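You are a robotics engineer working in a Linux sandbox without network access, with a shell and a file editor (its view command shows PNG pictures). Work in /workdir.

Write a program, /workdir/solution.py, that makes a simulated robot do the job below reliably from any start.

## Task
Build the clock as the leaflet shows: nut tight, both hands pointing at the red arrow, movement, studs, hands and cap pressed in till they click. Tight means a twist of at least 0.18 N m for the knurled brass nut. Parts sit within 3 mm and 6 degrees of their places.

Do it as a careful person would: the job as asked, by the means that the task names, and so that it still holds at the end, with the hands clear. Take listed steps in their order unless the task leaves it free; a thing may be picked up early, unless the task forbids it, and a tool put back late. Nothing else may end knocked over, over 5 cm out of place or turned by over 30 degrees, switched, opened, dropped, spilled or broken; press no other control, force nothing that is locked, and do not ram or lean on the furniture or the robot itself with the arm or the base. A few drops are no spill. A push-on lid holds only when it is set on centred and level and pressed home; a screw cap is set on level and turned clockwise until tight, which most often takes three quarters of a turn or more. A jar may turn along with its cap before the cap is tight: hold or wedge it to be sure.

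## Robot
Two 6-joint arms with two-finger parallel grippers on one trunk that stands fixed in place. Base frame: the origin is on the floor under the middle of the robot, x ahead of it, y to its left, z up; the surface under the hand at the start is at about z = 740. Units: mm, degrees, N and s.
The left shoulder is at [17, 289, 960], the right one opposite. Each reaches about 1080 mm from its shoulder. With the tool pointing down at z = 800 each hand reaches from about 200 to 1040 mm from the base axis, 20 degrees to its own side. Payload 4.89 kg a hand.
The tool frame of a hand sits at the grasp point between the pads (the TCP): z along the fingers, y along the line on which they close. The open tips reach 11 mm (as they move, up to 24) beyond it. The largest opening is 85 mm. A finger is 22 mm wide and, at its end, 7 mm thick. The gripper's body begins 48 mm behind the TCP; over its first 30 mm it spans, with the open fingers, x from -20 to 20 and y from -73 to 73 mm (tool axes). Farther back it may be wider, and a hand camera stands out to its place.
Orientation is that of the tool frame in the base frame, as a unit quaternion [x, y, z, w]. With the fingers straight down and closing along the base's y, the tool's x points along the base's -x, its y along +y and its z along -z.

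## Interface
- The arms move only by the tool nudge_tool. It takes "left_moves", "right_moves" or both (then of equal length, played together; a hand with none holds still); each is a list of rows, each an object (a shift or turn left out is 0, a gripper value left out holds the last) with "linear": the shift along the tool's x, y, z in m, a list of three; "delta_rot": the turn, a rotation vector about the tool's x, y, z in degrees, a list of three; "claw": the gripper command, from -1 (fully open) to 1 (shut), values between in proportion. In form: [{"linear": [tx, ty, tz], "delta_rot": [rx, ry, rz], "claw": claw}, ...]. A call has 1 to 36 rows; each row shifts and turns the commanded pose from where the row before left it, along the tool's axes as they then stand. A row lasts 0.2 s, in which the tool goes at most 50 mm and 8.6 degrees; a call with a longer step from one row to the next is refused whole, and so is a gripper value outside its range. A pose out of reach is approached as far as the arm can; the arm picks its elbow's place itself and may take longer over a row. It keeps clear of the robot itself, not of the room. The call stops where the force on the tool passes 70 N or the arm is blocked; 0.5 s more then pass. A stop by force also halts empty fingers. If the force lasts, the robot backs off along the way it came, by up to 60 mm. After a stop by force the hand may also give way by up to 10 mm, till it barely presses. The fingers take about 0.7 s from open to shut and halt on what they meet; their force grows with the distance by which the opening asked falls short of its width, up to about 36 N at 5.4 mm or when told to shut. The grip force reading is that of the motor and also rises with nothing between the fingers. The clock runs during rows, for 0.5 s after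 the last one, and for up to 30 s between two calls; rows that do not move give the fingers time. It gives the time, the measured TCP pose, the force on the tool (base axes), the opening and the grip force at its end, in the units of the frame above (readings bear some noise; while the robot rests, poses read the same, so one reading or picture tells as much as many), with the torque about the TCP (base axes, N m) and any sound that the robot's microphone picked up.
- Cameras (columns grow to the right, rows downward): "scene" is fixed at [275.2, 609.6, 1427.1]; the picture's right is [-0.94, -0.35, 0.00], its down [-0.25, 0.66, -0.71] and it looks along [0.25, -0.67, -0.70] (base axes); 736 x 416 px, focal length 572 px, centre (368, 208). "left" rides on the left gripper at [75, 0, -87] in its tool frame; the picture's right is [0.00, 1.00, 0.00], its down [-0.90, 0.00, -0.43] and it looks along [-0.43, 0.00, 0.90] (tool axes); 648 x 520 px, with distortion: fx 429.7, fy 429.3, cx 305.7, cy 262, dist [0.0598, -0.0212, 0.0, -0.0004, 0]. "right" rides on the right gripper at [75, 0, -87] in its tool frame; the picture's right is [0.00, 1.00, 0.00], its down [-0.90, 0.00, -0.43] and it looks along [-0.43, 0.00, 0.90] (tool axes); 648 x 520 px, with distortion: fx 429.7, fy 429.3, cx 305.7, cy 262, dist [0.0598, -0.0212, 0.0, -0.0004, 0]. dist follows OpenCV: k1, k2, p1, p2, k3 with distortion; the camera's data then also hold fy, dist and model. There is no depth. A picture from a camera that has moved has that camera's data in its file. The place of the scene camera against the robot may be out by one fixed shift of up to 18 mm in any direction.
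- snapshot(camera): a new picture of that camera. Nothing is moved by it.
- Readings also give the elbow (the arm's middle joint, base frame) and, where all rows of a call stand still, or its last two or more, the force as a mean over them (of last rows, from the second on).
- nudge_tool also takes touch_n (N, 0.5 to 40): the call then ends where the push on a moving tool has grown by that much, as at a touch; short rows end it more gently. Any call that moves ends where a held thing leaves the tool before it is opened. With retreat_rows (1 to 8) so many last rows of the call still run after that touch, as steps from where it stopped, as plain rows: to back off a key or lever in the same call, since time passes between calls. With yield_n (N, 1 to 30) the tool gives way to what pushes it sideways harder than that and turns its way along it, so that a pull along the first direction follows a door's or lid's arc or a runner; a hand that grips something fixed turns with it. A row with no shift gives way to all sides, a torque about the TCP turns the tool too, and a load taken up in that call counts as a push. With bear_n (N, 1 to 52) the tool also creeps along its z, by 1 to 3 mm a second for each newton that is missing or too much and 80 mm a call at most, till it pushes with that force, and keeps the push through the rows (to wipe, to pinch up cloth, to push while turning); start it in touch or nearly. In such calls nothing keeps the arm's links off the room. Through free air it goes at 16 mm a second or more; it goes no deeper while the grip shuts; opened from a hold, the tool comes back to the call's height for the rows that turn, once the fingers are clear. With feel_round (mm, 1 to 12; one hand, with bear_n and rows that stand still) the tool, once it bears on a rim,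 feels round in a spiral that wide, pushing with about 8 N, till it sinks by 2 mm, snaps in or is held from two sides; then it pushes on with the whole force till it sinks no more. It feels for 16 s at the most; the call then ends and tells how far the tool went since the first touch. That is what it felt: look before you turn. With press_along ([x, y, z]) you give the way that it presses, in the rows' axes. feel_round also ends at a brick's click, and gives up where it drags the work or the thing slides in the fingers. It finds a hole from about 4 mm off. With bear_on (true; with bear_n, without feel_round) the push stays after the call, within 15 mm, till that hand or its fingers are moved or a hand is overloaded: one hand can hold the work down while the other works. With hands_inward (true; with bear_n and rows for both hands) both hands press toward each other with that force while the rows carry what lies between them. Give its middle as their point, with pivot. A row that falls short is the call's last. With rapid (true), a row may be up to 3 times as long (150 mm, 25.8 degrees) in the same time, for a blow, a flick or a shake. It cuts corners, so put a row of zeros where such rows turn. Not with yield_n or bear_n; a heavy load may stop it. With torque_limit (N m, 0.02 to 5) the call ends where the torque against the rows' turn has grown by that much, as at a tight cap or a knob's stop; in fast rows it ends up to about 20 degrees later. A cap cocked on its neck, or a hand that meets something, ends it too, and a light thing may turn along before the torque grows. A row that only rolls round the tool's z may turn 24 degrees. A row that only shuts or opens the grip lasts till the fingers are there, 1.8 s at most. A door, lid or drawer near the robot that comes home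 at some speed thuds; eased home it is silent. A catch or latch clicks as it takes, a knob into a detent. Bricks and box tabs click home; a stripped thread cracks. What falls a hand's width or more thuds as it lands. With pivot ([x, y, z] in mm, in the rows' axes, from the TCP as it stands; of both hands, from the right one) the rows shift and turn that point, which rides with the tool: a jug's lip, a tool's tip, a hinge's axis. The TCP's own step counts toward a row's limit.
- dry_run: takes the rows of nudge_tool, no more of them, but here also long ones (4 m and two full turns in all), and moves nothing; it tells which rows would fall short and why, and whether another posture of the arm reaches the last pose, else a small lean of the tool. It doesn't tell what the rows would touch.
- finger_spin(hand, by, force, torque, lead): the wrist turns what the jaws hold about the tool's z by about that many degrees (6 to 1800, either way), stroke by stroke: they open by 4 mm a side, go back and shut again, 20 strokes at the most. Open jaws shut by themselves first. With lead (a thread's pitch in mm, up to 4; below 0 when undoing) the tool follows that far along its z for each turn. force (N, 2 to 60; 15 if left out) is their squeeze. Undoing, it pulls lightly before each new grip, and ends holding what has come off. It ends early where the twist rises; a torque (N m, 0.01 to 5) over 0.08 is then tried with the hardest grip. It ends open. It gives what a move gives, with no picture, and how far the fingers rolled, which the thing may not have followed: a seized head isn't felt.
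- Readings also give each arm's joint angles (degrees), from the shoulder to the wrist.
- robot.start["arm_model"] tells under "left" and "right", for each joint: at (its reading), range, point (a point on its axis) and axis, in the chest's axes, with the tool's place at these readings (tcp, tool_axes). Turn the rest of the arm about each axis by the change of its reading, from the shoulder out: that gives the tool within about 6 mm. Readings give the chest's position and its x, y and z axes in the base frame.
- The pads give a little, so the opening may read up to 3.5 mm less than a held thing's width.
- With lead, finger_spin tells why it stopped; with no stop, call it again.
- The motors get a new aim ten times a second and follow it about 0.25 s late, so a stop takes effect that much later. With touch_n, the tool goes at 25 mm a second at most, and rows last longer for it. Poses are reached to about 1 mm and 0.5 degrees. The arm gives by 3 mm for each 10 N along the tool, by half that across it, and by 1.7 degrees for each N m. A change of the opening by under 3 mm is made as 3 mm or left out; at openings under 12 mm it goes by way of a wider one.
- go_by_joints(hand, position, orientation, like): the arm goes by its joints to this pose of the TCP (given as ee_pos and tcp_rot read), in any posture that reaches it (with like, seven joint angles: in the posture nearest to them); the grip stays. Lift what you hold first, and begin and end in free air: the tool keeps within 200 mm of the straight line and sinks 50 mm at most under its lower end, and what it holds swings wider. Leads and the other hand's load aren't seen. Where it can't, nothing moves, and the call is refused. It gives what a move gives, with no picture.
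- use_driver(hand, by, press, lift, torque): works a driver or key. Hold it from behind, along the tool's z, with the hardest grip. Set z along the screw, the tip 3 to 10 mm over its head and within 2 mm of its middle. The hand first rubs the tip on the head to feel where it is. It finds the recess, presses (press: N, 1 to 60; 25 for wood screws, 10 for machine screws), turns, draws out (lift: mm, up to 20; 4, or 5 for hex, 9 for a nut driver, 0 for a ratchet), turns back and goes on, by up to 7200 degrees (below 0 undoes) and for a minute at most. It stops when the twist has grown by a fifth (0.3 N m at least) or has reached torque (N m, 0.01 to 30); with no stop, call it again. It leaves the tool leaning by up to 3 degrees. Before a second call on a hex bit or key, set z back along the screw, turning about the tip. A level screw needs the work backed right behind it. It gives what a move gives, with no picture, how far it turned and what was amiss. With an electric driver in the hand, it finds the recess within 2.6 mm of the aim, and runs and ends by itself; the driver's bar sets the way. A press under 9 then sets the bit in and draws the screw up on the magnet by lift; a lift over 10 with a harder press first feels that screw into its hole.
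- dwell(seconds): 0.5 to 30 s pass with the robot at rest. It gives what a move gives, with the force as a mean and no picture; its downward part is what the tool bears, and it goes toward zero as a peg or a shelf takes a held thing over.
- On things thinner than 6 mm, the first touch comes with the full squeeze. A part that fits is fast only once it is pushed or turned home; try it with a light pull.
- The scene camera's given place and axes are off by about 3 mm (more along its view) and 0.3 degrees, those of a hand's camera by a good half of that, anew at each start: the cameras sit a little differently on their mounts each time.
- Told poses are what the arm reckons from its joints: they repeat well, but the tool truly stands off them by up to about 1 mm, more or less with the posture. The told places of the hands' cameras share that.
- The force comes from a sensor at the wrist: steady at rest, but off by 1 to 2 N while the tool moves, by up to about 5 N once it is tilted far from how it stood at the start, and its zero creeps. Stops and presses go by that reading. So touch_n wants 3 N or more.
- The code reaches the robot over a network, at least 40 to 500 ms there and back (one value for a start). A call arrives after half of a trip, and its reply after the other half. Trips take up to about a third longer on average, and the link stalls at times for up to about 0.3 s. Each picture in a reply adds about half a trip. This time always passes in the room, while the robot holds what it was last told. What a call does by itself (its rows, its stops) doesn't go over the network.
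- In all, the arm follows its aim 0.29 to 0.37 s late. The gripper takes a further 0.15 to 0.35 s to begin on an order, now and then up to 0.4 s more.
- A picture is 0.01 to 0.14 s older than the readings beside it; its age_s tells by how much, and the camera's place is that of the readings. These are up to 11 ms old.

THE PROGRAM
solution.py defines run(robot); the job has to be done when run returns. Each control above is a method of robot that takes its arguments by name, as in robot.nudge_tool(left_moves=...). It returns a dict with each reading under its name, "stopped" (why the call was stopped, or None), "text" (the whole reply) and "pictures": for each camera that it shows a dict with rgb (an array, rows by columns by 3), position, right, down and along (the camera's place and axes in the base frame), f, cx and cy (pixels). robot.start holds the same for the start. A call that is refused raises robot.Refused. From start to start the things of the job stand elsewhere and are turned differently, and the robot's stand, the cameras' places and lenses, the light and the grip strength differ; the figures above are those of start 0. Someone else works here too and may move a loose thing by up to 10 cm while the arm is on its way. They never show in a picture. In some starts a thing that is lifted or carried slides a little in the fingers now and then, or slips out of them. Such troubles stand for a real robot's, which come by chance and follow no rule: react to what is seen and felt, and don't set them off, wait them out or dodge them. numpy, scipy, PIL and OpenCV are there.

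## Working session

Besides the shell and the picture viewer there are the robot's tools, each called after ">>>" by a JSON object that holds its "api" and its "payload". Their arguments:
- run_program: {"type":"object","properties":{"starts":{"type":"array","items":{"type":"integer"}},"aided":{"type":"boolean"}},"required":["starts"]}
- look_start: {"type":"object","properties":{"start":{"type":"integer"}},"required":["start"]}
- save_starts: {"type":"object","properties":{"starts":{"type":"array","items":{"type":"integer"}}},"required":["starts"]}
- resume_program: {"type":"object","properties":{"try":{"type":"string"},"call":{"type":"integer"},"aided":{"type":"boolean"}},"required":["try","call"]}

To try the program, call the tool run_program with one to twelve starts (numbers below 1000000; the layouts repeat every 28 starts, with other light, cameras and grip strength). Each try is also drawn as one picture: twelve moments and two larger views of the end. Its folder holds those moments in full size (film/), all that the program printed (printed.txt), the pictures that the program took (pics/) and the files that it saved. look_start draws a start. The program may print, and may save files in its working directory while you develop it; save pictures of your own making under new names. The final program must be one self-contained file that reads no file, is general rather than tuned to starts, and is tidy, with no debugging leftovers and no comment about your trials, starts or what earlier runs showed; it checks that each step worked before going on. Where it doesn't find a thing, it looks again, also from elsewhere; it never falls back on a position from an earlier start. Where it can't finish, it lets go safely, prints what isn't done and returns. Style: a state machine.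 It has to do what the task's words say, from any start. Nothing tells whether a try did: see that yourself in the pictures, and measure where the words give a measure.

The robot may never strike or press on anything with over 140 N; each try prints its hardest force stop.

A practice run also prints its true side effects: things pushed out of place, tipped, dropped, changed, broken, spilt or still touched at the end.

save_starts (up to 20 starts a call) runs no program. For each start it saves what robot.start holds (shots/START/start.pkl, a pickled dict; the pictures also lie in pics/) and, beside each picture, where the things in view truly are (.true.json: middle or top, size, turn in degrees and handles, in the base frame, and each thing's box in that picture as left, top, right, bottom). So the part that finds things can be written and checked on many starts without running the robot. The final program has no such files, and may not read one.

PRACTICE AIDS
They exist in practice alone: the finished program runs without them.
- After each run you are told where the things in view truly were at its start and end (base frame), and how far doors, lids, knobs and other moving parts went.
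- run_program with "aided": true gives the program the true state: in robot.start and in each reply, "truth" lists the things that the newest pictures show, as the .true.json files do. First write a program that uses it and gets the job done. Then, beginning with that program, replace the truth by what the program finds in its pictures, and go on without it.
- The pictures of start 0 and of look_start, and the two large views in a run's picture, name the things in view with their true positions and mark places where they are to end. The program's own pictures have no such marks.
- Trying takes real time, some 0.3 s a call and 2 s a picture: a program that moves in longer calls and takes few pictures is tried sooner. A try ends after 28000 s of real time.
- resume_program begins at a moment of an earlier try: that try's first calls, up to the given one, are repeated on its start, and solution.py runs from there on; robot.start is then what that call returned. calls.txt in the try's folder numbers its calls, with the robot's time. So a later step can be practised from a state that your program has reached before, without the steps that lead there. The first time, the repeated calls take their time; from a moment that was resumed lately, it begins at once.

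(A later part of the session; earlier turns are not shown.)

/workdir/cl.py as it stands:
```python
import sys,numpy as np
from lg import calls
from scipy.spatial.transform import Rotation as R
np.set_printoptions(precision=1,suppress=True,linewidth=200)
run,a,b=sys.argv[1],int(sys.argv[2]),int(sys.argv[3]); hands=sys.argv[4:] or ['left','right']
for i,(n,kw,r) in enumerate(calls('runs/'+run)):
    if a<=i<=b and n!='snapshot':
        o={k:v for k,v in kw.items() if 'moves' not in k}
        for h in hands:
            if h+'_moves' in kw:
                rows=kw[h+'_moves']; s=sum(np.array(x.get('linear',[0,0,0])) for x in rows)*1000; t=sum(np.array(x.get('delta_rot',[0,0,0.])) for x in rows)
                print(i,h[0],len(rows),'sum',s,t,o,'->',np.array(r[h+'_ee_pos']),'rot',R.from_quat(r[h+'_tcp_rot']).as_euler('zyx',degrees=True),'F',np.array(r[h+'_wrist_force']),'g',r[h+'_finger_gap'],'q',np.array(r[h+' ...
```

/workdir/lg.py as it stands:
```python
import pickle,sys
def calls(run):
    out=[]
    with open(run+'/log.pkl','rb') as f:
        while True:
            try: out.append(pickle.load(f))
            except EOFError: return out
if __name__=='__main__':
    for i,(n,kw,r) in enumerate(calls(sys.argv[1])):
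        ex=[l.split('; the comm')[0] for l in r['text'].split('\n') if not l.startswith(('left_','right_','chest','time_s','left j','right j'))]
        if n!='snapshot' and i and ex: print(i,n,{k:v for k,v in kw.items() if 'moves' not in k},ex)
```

>>> {"api": "run_program", "payload": {"starts": [79,76,77,72,83,69,67,70], "aided": true}}

```text
start 79: the program ran to its end; ended at 22 s after 13 calls; force stops 0; side effects: none; picture: runs/033_start79/film.png
truly, at the start (base frame, mm): marbled clock dial middle [471.0, 45.0, 748.0], turned -6.0 degrees; yellow centre cover middle [708.0, 292.0, 745.0], turned -177.0 degrees; steel washer middle [741.0, -205.0, 758.0], turned -88.0 degrees; small orange stud middle [530.0, 302.0, 748.0], turned -167.0 degrees; large teal stud middle [552.0, 250.0, 750.0], turned 104.0 degrees; small orange stud middle [506.0, 211.0, 748.0], turned -47.0 degrees; small orange stud middle [638.0, 333.0, 748.0], turned 95.0 degrees; small orange stud middle [673.0, 233.0, 748.0], turned -6.0 degrees; large teal stud middle [633.0, 188.0, 760.0], turned -90.0 degrees; small orange stud middle [514.0, -122.0, 748.0], turned -89.0 degrees; small orange stud middle [547.0, -153.0, 750.0], turned 56.0 degrees; large teal stud middle [462.0, -168.0, 750.0], turned 161.0 degrees; large teal stud middle [634.0, -137.0, 760.0], turned -90.0 degrees; small orange stud middle [634.0, -179.0, 760.0], turned -90.0 degrees; small orange stud middle [666.0, -225.0, 750.0], turned 127.0 degrees; clock movement middle [780.0, 47.0, 758.0], turned 64.0 degrees
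truly, at the end (base frame, mm): yellow centre cover middle [708.0, 292.0, 745.0], turned -177.0 degrees; small orange stud middle [638.0, 333.0, 748.0], turned 95.0 degrees; small orange stud middle [673.0, 233.0, 748.0], turned -6.0 degrees; large teal stud middle [633.0, 188.0, 760.0], turned -90.0 degrees; small orange stud middle [547.0, -153.0, 750.0], turned 56.0 degrees; large teal stud middle [634.0, -137.0, 760.0], turned -90.0 degrees; small orange stud middle [634.0, -179.0, 760.0], turned -90.0 degrees; clock movement middle [780.0, 47.0, 758.0], turned 64.0 degrees; knurled brass nut middle [497.0, -215.0, 744.0], turned -81.0 degrees; short hour hand middle [728.0, -103.0, 759.0], turned -88.0 degrees; red end cap middle [716.0, -351.0, 746.0], turned -35.0 degrees; notched blue wall middle [622.0, 475.0, 774.0], turned -90.0 degrees; mould base plate middle [619.0, 660.0, 752.0], turned -90.0 degrees; long white wall middle [670.0, 475.0, 774.0], turned -90.0 degrees; wall holder middle [646.0, 475.0, 750.0], turned -90.0 degrees; notched blue wall middle [718.0, 475.0, 774.0], turned -90.0 degrees
real time 20 s, cpu 1 s

start 76: the program ran to its end; ended at 23 s after 13 calls; force stops 0; side effects: none; picture: runs/033_start76/film.png
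truly, at the start (base frame, mm): marbled clock dial middle [794.0, 26.0, 748.0], turned 81.0 degrees; yellow centre cover middle [692.0, 359.0, 745.0], turned 111.0 degrees; steel washer middle [835.0, -233.0, 758.0], turned -99.0 degrees; small orange stud middle [653.0, 322.0, 748.0], turned -103.0 degrees; large teal stud middle [552.0, 267.0, 750.0], turned -87.0 degrees; small orange stud middle [640.0, 207.0, 748.0], turned -99.0 degrees; small orange stud middle [752.0, 312.0, 748.0], turned -85.0 degrees; small orange stud middle [732.0, 223.0, 760.0], turned -88.0 degrees; large teal stud middle [733.0, 181.0, 760.0], turned -88.0 degrees; small orange stud middle [618.0, -112.0, 748.0], turned -148.0 degrees; small orange stud middle [653.0, -155.0, 750.0], turned 12.0 degrees; large teal stud middle [615.0, -231.0, 750.0], turned -24.0 degrees; large teal stud middle [733.0, -128.0, 760.0], turned -90.0 degrees; small orange stud middle [733.0, -170.0, 760.0], turned -90.0 degrees; small orange stud middle [733.0, -212.0, 760.0], turned -90.0 degrees; clock movement middle [840.0, 215.0, 758.0], turned 134.0 degrees
truly, at the end (base frame, mm): marbled clock dial middle [794.0, 26.0, 748.0], turned 81.0 degrees; yellow centre cover middle [692.0, 359.0, 745.0], turned 111.0 degrees; steel washer middle [835.0, -233.0, 758.0], turned -99.0 degrees; small orange stud middle [653.0, 322.0, 748.0], turned -103.0 degrees; large teal stud middle [552.0, 267.0, 750.0], turned -87.0 degrees; small orange stud middle [640.0, 207.0, 748.0], turned -99.0 degrees; small orange stud middle [752.0, 312.0, 748.0], turned -85.0 degrees; small orange stud middle [732.0, 223.0, 760.0], turned -88.0 degrees; large teal stud middle [733.0, 181.0, 760.0], turned -88.0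 degrees; small orange stud middle [618.0, -112.0, 748.0], turned -148.0 degrees; small orange stud middle [653.0, -155.0, 750.0], turned 12.0 degrees; large teal stud middle [615.0, -231.0, 750.0], turned -24.0 degrees; large teal stud middle [733.0, -128.0, 760.0], turned -90.0 degrees; small orange stud middle [733.0, -170.0, 760.0], turned -90.0 degrees; small orange stud middle [733.0, -212.0, 760.0], turned -90.0 degrees; clock movement middle [840.0, 215.0, 758.0], turned 134.0 degrees
real time 25 s, cpu 2 s

start 77: the program ran to its end; ended at 29 s after 13 calls; force stops 0; side effects: pressed on window wall with the arm or base; picture: runs/033_start77/film.png
truly, at the start (base frame, mm): marbled clock dial middle [722.0, 22.0, 748.0], turned -102.0 degrees; yellow centre cover middle [515.0, 97.0, 745.0], turned -20.0 degrees; steel washer middle [754.0, -235.0, 758.0], turned -93.0 degrees; small orange stud middle [530.0, 322.0, 748.0], turned -172.0 degrees; large teal stud middle [579.0, 220.0, 760.0], turned -91.0 degrees; small orange stud middle [524.0, 159.0, 748.0], turned -42.0 degrees; small orange stud middle [648.0, 309.0, 748.0], turned -6.0 degrees; small orange stud middle [621.0, 219.0, 760.0], turned -91.0 degrees; large teal stud middle [683.0, 183.0, 750.0], turned -118.0 degrees; small orange stud middle [507.0, -75.0, 748.0], turned -95.0 degrees; small orange stud middle [501.0, -153.0, 750.0], turned 145.0 degrees; large teal stud middle [530.0, -275.0, 750.0], turned 172.0 degrees; large teal stud middle [653.0, -162.0, 760.0], turned -93.0 degrees; small orange stud middle [650.0, -204.0, 760.0], turned -93.0 degrees; small orange stud middle [636.0, -291.0, 750.0], turned -51.0 degrees; clock movement middle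 [793.0, 232.0, 758.0], turned 25.0 degrees
truly, at the end (base frame, mm): marbled clock dial middle [722.0, 22.0, 748.0], turned -102.0 degrees; yellow centre cover middle [515.0, 97.0, 745.0], turned -20.0 degrees; steel washer middle [754.0, -235.0, 758.0], turned -93.0 degrees; small orange stud middle [530.0, 322.0, 748.0], turned -172.0 degrees; large teal stud middle [579.0, 220.0, 760.0], turned -91.0 degrees; small orange stud middle [524.0, 159.0, 748.0], turned -42.0 degrees; small orange stud middle [648.0, 309.0, 748.0], turned -6.0 degrees; small orange stud middle [621.0, 219.0, 760.0], turned -91.0 degrees; large teal stud middle [683.0, 183.0, 750.0], turned -118.0 degrees; small orange stud middle [507.0, -75.0, 748.0], turned -95.0 degrees; small orange stud middle [501.0, -153.0, 750.0], turned 145.0 degrees; large teal stud middle [530.0, -275.0, 750.0], turned 172.0 degrees; large teal stud middle [653.0, -162.0, 760.0], turned -93.0 degrees; clock movement middle [793.0, 232.0, 758.0], turned 25.0 degrees; knurled brass nut middle [415.0, -171.0, 744.0], turned 177.0 degrees; red end cap middle [762.0, -343.0, 746.0], turned 59.0 degrees
real time 25 s, cpu 1 s

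start 72: the program ran to its end; ended at 1073 s after 505 calls; force stops 0; side effects: none; picture: runs/033_start72/film.png
truly, at the start (base frame, mm): marbled clock dial middle [834.0, -37.0, 748.0], turned -96.0 degrees; yellow centre cover middle [837.0, 180.0, 745.0], turned 30.0 degrees; steel washer middle [856.0, -288.0, 758.0], turned -90.0 degrees; small orange stud middle [603.0, 217.0, 748.0], turned -151.0 degrees; large teal stud middle [606.0, 171.0, 750.0], turned -115.0 degrees; small orange stud middle [645.0, 28.0, 748.0], turned -56.0 degrees; small orange stud middle [715.0, 272.0, 760.0], turned -66.0 degrees; small orange stud middle [732.0, 233.0, 760.0], turned -66.0 degrees; large teal stud middle [749.0, 195.0, 760.0], turned -66.0 degrees; small orange stud middle [637.0, -128.0, 748.0], turned -38.0 degrees; small orange stud middle [609.0, -235.0, 748.0], turned 25.0 degrees; large teal stud middle [656.0, -251.0, 750.0], turned 89.0 degrees; large teal stud middle [737.0, -181.0, 760.0], turned -91.0 degrees; small orange stud middle [737.0, -223.0, 760.0], turned -91.0 degrees; small orange stud middle [690.0, -362.0, 750.0], turned -73.0 degrees; clock movement middle [733.0, 107.0, 766.0], turned -71.0 degrees
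truly, at the end (base frame, mm): marbled clock dial middle [832.0, -37.0, 748.0], turned -96.0 degrees; yellow centre cover middle [832.0, -37.0, 762.0], turned 24.0 degrees; small orange stud middle [877.0, 26.0, 758.0], turned -117.0 degrees; large teal stud middle [755.0, -29.0, 758.0], turned -120.0 degrees; small orange stud middle [762.0, -69.0, 758.0], turned 48.0 degrees; small orange stud middle [787.0, -100.0, 758.0], turned -69.0 degrees; small orange stud middle [863.0, -107.0, 758.0], turned 141.0 degrees; large teal stud middle [824.0, -114.0, 758.0], turned 49.0 degrees; small orange stud middle [769.0, 8.0, 758.0], turned -67.0 degrees; small orange stud middle [800.0, 33.0, 758.0], turned -105.0 degrees; large teal stud middle [839.0, 40.0, 758.0], turned -11.0 degrees; large teal stud middle [908.0, -45.0, 758.0], turned 159.0 degrees; small orange stud middle [894.0, -82.0, 758.0], turned -81.0 degrees; small orange stud middle [902.0, -5.0, 758.0], turned -68.0 degrees; clock movement middle [832.0, -37.0, 773.0], turned -95.0 degrees; knurled brass nut middle [832.0, -37.0, 774.0], turned -11.0 degrees
real time 1423 s, cpu 114 s

start 83: the program ran to its end; ended at 1061 s after 542 calls; force stops 0; side effects: none; picture: runs/033_start83/film.png
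truly, at the start (base frame, mm): marbled clock dial middle [816.0, -75.0, 748.0], turned 92.0 degrees; yellow centre cover middle [839.0, 243.0, 745.0], turned -139.0 degrees; steel washer middle [849.0, -321.0, 758.0], turned -88.0 degrees; small orange stud middle [650.0, 235.0, 748.0], turned 162.0 degrees; large teal stud middle [686.0, 168.0, 760.0], turned -84.0 degrees; small orange stud middle [644.0, -2.0, 748.0], turned 83.0 degrees; small orange stud middle [724.0, 214.0, 760.0], turned -84.0 degrees; small orange stud middle [728.0, 172.0, 760.0], turned -84.0 degrees; large teal stud middle [621.0, -45.0, 750.0], turned 44.0 degrees; small orange stud middle [600.0, -210.0, 748.0], turned 97.0 degrees; small orange stud middle [645.0, -248.0, 748.0], turned 11.0 degrees; large teal stud middle [569.0, -333.0, 750.0], turned 163.0 degrees; large teal stud middle [741.0, -227.0, 760.0], turned -92.0 degrees; small orange stud middle [740.0, -269.0, 760.0], turned -92.0 degrees; small orange stud middle [700.0, -348.0, 750.0], turned 167.0 degrees; clock movement middle [856.0, 96.0, 758.0], turned 157.0 degrees
truly, at the end (base frame, mm): marbled clock dial middle [815.0, -73.0, 748.0], turned 93.0 degrees; yellow centre cover middle [815.0, -73.0, 762.0], turned -152.0 degrees; small orange stud middle [750.0, -115.0, 758.0], turned 37.0 degrees; large teal stud middle [892.0, -70.0, 758.0], turned 38.0 degrees; small orange stud middle [773.0, -9.0, 758.0], turned -82.0 degrees; small orange stud middle [857.0, -138.0, 758.0], turned 91.0 degrees; small orange stud middle [883.0, -109.0, 758.0], turned 31.0 degrees; large teal stud middle [819.0, -150.0, 758.0], turned -180.0 degrees; large teal stud middle [738.0, -77.0, 758.0], turned -89.0 degrees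; small orange stud middle [747.0, -38.0, 758.0], turned -74.0 degrees; small orange stud middle [780.0, -142.0, 758.0], turned 151.0 degrees; knurled brass nut middle [815.0, -73.0, 774.0], turned 40.0 degrees; short hour hand middle [796.0, -76.0, 782.0], turned 97.0 degrees; long minute hand middle [786.0, -75.0, 790.0], turned 93.0 degrees; red end cap middle [815.0, -73.0, 800.0], turned 134.0 degrees
real time 1478 s, cpu 122 s

start 69: the program ran to its end; ended at 1171 s after 574 calls; force stops 0; side effects: none; picture: runs/033_start69/film.png
truly, at the start (base frame, mm): marbled clock dial middle [804.0, -40.0, 748.0], turned 179.0 degrees; yellow centre cover middle [802.0, 235.0, 745.0], turned 134.0 degrees; steel washer middle [785.0, -330.0, 758.0], turned -104.0 degrees; small orange stud middle [639.0, 280.0, 748.0], turned 161.0 degrees; large teal stud middle [517.0, 108.0, 750.0], turned 161.0 degrees; small orange stud middle [588.0, 141.0, 748.0], turned 97.0 degrees; small orange stud middle [668.0, 259.0, 748.0], turned 120.0 degrees; small orange stud middle [722.0, 168.0, 748.0], turned -59.0 degrees; large teal stud middle [683.0, 138.0, 760.0], turned -90.0 degrees; small orange stud middle [572.0, -188.0, 750.0], turned 175.0 degrees; small orange stud middle [625.0, -263.0, 760.0], turned -88.0 degrees; large teal stud middle [535.0, -151.0, 750.0], turned 168.0 degrees; large teal stud middle [661.0, -77.0, 750.0], turned 70.0 degrees; small orange stud middle [667.0, -262.0, 760.0], turned -88.0 degrees; small orange stud middle [668.0, -304.0, 760.0], turned -88.0 degrees; clock movement middle [654.0, 24.0, 758.0], turned -46.0 degrees
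truly, at the end (base frame, mm): marbled clock dial middle [803.0, -41.0, 748.0], turned 178.0 degrees; yellow centre cover middle [802.0, -41.0, 762.0], turned 117.0 degrees; small orange stud middle [870.0, -4.0, 758.0], turned 4.0 degrees; large teal stud middle [880.0, -43.0, 758.0], turned 159.0 degrees; small orange stud middle [843.0, 25.0, 758.0], turned 125.0 degrees; small orange stud middle [839.0, -109.0, 758.0], turned 6.0 degrees; small orange stud middle [868.0, -81.0, 758.0], turned 147.0 degrees; large teal stud middle [726.0, -39.0, 758.0], turned -108.0 degrees; small orange stud middle [766.0, 27.0, 758.0], turned -87.0 degrees; small orange stud middle [735.0, -77.0, 758.0], turned -30.0 degrees; large teal stud middle [805.0, 36.0, 758.0], turned 166.0 degrees; large teal stud middle [800.0, -118.0, 758.0], turned 68.0 degrees; small orange stud middle [762.0, -106.0, 758.0], turned -74.0 degrees; small orange stud middle [737.0, 0.0, 758.0], turned -74.0 degrees; knurled brass nut middle [803.0, -41.0, 774.0], turned 18.0 degrees; short hour hand middle [802.0, -60.0, 782.0], turned 179.0 degrees
real time 1698 s, cpu 163 s

start 67: the program ran to its end; ended at 1304 s after 684 calls; force stops 0; side effects: none; picture: runs/033_start67/film.png
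truly, at the start (base frame, mm): marbled clock dial middle [589.0, -16.0, 748.0], turned 85.0 degrees; yellow centre cover middle [750.0, 37.0, 745.0], turned -139.0 degrees; steel washer middle [788.0, -293.0, 758.0], turned -98.0 degrees; small orange stud middle [525.0, 207.0, 748.0], turned -79.0 degrees; large teal stud middle [589.0, 187.0, 760.0], turned -77.0 degrees; small orange stud middle [526.0, 156.0, 748.0], turned 92.0 degrees; small orange stud middle [658.0, 297.0, 748.0], turned -66.0 degrees; small orange stud middle [663.0, 199.0, 748.0], turned -180.0 degrees; large teal stud middle [640.0, 156.0, 760.0], turned -77.0 degrees; small orange stud middle [600.0, -167.0, 748.0], turned 67.0 degrees; small orange stud middle [522.0, -232.0, 750.0], turned -146.0 degrees; large teal stud middle [567.0, -298.0, 759.0], turned -5.0 degrees; large teal stud middle [666.0, -186.0, 750.0], turned -96.0 degrees; small orange stud middle [670.0, -226.0, 748.0], turned 106.0 degrees; small orange stud middle [666.0, -279.0, 750.0], turned 105.0 degrees; clock movement middle [733.0, 191.0, 766.0], turned -85.0 degrees
truly, at the end (base frame, mm): marbled clock dial middle [589.0, -15.0, 748.0], turned 80.0 degrees; yellow centre cover middle [589.0, -14.0, 762.0], turned -149.0 degrees; small orange stud middle [638.0, 44.0, 758.0], turned 118.0 degrees; large teal stud middle [602.0, 61.0, 758.0], turned -86.0 degrees; small orange stud middle [530.0, 34.0, 758.0], turned 108.0 degrees; small orange stud middle [649.0, -64.0, 758.0], turned -153.0 degrees; small orange stud middle [517.0, -42.0, 758.0], turned 66.0 degrees; large teal stud middle [513.0, -2.0, 758.0], turned -92.0 degrees; small orange stud middle [540.0, -74.0, 758.0], turned -52.0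 degrees; small orange stud middle [562.0, 57.0, 758.0], turned -58.0 degrees; large teal stud middle [665.0, -28.0, 758.0], turned 16.0 degrees; large teal stud middle [576.0, -91.0, 758.0], turned 52.0 degrees; small orange stud middle [616.0, -87.0, 758.0], turned -38.0 degrees; small orange stud middle [661.0, 12.0, 758.0], turned 65.0 degrees; knurled brass nut middle [589.0, -15.0, 774.0], turned 159.0 degrees; long minute hand middle [560.0, -11.0, 790.0], turned 81.0 degrees
real time 1817 s, cpu 143 s

start 70: the program ran to its end; ended at 24 s after 13 calls; force stops 0; side effects: none; picture: runs/033_start70/film.png
truly, at the start (base frame, mm): marbled clock dial middle [705.0, 39.0, 748.0], turned -171.0 degrees; yellow centre cover middle [815.0, 272.0, 745.0], turned -115.0 degrees; steel washer middle [727.0, -260.0, 758.0], turned -99.0 degrees; small orange stud middle [592.0, 328.0, 748.0], turned -150.0 degrees; large teal stud middle [496.0, 191.0, 750.0], turned -105.0 degrees; small orange stud middle [499.0, 150.0, 748.0], turned 17.0 degrees; small orange stud middle [668.0, 268.0, 748.0], turned 1.0 degrees; small orange stud middle [633.0, 230.0, 760.0], turned -90.0 degrees; large teal stud middle [633.0, 188.0, 760.0], turned -90.0 degrees; small orange stud middle [602.0, -145.0, 760.0], turned -89.0 degrees; small orange stud middle [499.0, -191.0, 748.0], turned -164.0 degrees; large teal stud middle [493.0, -136.0, 750.0], turned -21.0 degrees; large teal stud middle [644.0, -144.0, 760.0], turned -89.0 degrees; small orange stud middle [644.0, -186.0, 760.0], turned -89.0 degrees; small orange stud middle [645.0, -228.0, 760.0], turned -89.0 degrees; clock movement middle [706.0, 211.0, 758.0], turned -155.0 degrees
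truly, at the end (base frame, mm): marbled clock dial middle [705.0, 39.0, 748.0], turned -171.0 degrees; yellow centre cover middle [815.0, 272.0, 745.0], turned -115.0 degrees; steel washer middle [727.0, -260.0, 758.0], turned -99.0 degrees; small orange stud middle [592.0, 328.0, 748.0], turned -150.0 degrees; large teal stud middle [496.0, 191.0, 750.0], turned -105.0 degrees; small orange stud middle [499.0, 150.0, 748.0], turned 17.0 degrees; small orange stud middle [668.0, 268.0, 748.0], turned 1.0 degrees; small orange stud middle [633.0, 230.0, 760.0], turned -90.0 degrees; large teal stud middle [633.0, 188.0, 760.0], turned -90.0 degrees; small orange stud middle [602.0, -145.0, 760.0], turned -89.0 degrees; small orange stud middle [499.0, -191.0, 748.0], turned -164.0 degrees; large teal stud middle [493.0, -136.0, 750.0], turned -21.0 degrees; large teal stud middle [644.0, -144.0, 760.0], turned -89.0 degrees; small orange stud middle [644.0, -186.0, 760.0], turned -89.0 degrees; small orange stud middle [645.0, -228.0, 760.0], turned -89.0 degrees; clock movement middle [706.0, 211.0, 758.0], turned -155.0 degrees
real time 20 s, cpu 1 s
```

```bash
cd /workdir; for s in 79 76 77 70; do head -8 runs/033_start$s/notes.txt | cut -c1-150; python3 cl.py 033_start$s 1 4 | cut -c1-230; done; cp runs/033_start77/film/11* v/f.png
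```

```text
[0] SURVEY movement t0
[2] movement: a move fell short: stopped in row 9 (right hand): the arm was blocked
[2] RECOVER movement t5
[2] SURVEY movement t5
[3] movement: a move fell short: stopped in row 2 (right hand): the arm was blocked (forearm on something outside)
[3] RECOVER movement t7
[3] SURVEY movement t7
[4] movement: a move fell short: stopped in row 3 (right hand): the arm was blocked
1 l 9 sum [294.3 255.8  18.7] [-0. -0.  0.] {} -> [ 400.1  559.3 1019.5] rot [-180.     0.2  179.8] F [ 0.1 -0.3 -0.2] g 85.1 q [104.9  89.7 -43.8] None
2 r 9 sum [ 248.3 -309.3  -13.2] [-0.  -0.1 -0.1] {} -> [ 475.5 -463.8 1015.5] rot [ 179.7    0.3 -179.7] F [0.5 0.4 0.1] g 85.1 q [107.9  89.5 -25.4] stopped in row 9 (right hand): the arm was blocked; the commanded pose
3 r 3 sum [ 75.9 -95.9  -5.2] [0.3 0.3 0.3] {} -> [ 472.6 -454.7 1015.1] rot [ 179.4    0.1 -179.7] F [-0.1 -0.2  0.7] g 85.1 q [107.8  89.7 -24.5] stopped in row 2 (right hand): the arm was blocked (forearm on somethi
4 r 3 sum [  73.3 -104.8   -5.4] [0.3 0.1 0.6] {} -> [ 463.  -467.  1016.2] rot [ 179.     0.1 -179.7] F [0.  0.2 0.3] g 85.1 q [107.3  89.7 -27.2] stopped in row 3 (right hand): the arm was blocked; the commanded pose
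[0] SURVEY movement t0
[2] movement: a move fell short: stopped in row 9 (right hand): the arm was blocked
[2] RECOVER movement t6
[2] SURVEY movement t6
[3] movement: a move fell short: stopped in row 3 (right hand): the arm was blocked
[3] RECOVER movement t7
[3] SURVEY movement t7
[4] movement: a move fell short: stopped in row 2 (right hand): the arm was blocked (forearm on something outside)
1 l 7 sum [145.4 277.1  22. ] [0. 0. 0.] {} -> [ 399.7  559.9 1020. ] rot [-180.     0.1  179.8] F [-0.2 -0.2  0.1] g 85.1 q [104.8  89.8 -44. ] None
2 r 10 sum [ 294.5 -316.7  -15.5] [0. 0. 0.] {} -> [ 488.  -451.  1015.7] rot [ 179.3    0.6 -179.4] F [ 0.4 -0.3 -0.2] g 85.1 q [108.6  89.2 -23.5] stopped in row 9 (right hand): the arm was blocked; the commanded pose
3 r 4 sum [  88.8 -108.3   -5.5] [0.6 0.6 0.7] {} -> [ 477.1 -462.5 1016.2] rot [ 179.     0.6 -179.4] F [-0.5  0.5  0.8] g 85.1 q [108.1  89.1 -26. ] stopped in row 3 (right hand): the arm was blocked; the commanded pose
4 r 3 sum [ 78.2 -96.5  -4.9] [0.6 0.6 1. ] {} -> [ 472.2 -454.1 1015.9] rot [ 178.9    0.5 -179.4] F [ 0.5 -0.1  0.1] g 85.1 q [107.8  89.3 -25.2] stopped in row 2 (right hand): the arm was blocked (forearm on somethi
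[0] SURVEY movement t0
[2] movement: a move fell short: stopped in row 9 (right hand): the arm was blocked (forearm on something outside)
[2] RECOVER movement t6
[2] SURVEY movement t6
[3] movement: a move fell short: stopped in row 3 (right hand): the arm was blocked (forearm on something outside)
[3] RECOVER movement t7
[3] SURVEY movement t7
[4] movement: a move fell short: stopped in row 2 (right hand): the arm was blocked (forearm on something outside)
1 l 7 sum [190.9 251.9  57.3] [ 0.  0. -0.] {} -> [ 399.3  559.9 1019.5] rot [-180.     0.2  179.7] F [ 1.5 -0.2 -0.5] g 85.2 q [104.8  89.7 -44. ] None
2 r 9 sum [ 229.4 -339.6    1.7] [-0. -0.  0.] {} -> [ 461.5 -454.9 1019.7] rot [ 179.9    0.5 -179.7] F [-0.1 -0.6  0. ] g 85.2 q [106.9  89.6 -24.8] stopped in row 9 (right hand): the arm was blocked (forearm on somethi
3 r 3 sum [  61.6 -105.    -1. ] [0.3 0.5 0.1] {} -> [ 451.8 -469.  1020. ] rot [ 179.8    0.5 -179.7] F [ 0.  -0.2  0. ] g 85.2 q [106.4  89.5 -27.6] stopped in row 3 (right hand): the arm was blocked (forearm on somethi
4 r 3 sum [ 52.  -90.9  -0.6] [0.3 0.5 0.2] {} -> [ 449.4 -459.5 1019.6] rot [ 179.5    0.2 -179.7] F [-0.2 -0.5 -0.3] g 85.2 q [106.2  89.6 -26.4] stopped in row 2 (right hand): the arm was blocked (forearm on somethi
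[0] SURVEY movement t0
[2] movement: a move fell short: stopped in row 9 (right hand): the arm was blocked (forearm on something outside)
[2] RECOVER movement t6
[2] SURVEY movement t6
[3] movement: a move fell short: stopped in row 3 (right hand): the arm was blocked (forearm on something outside)
[3] RECOVER movement t7
[3] SURVEY movement t7
[4] movement: a move fell short: stopped in row 2 (right hand): the arm was blocked
1 l 8 sum [117.7 344.7 -27.7] [ 0. -0.  0.] {} -> [ 399.7  559.7 1020. ] rot [-180.     0.1  179.7] F [-0.6  0.2  0.3] g 85.1 q [104.7  89.7 -44. ] None
2 r 9 sum [ 174.  -325.3  -34.7] [-0.1 -0.1  0. ] {} -> [ 446.9 -459.5 1009.9] rot [ 179.8    0.3 -179.7] F [ 0.2 -0.3  0.2] g 85.1 q [107.7  89.6 -26.4] stopped in row 9 (right hand): the arm was blocked (forearm on somethi
3 r 3 sum [  47.1 -100.3  -10.7] [0.3 0.3 0.2] {} -> [ 440.  -472.6 1011.5] rot [ 179.4    0.3 -179.5] F [0.2 0.1 0.1] g 85.1 q [107.2  89.5 -29.3] stopped in row 3 (right hand): the arm was blocked (forearm on somethi
4 r 3 sum [ 40.5 -87.1  -9.1] [0.5 0.3 0.6] {} -> [ 437.2 -464.4 1010.6] rot [ 179.3    0.1 -179.8] F [ 0.3 -0.6  0.3] g 85.1 q [107.   89.8 -28.1] stopped in row 2 (right hand): the arm was blocked; the commanded pose
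```

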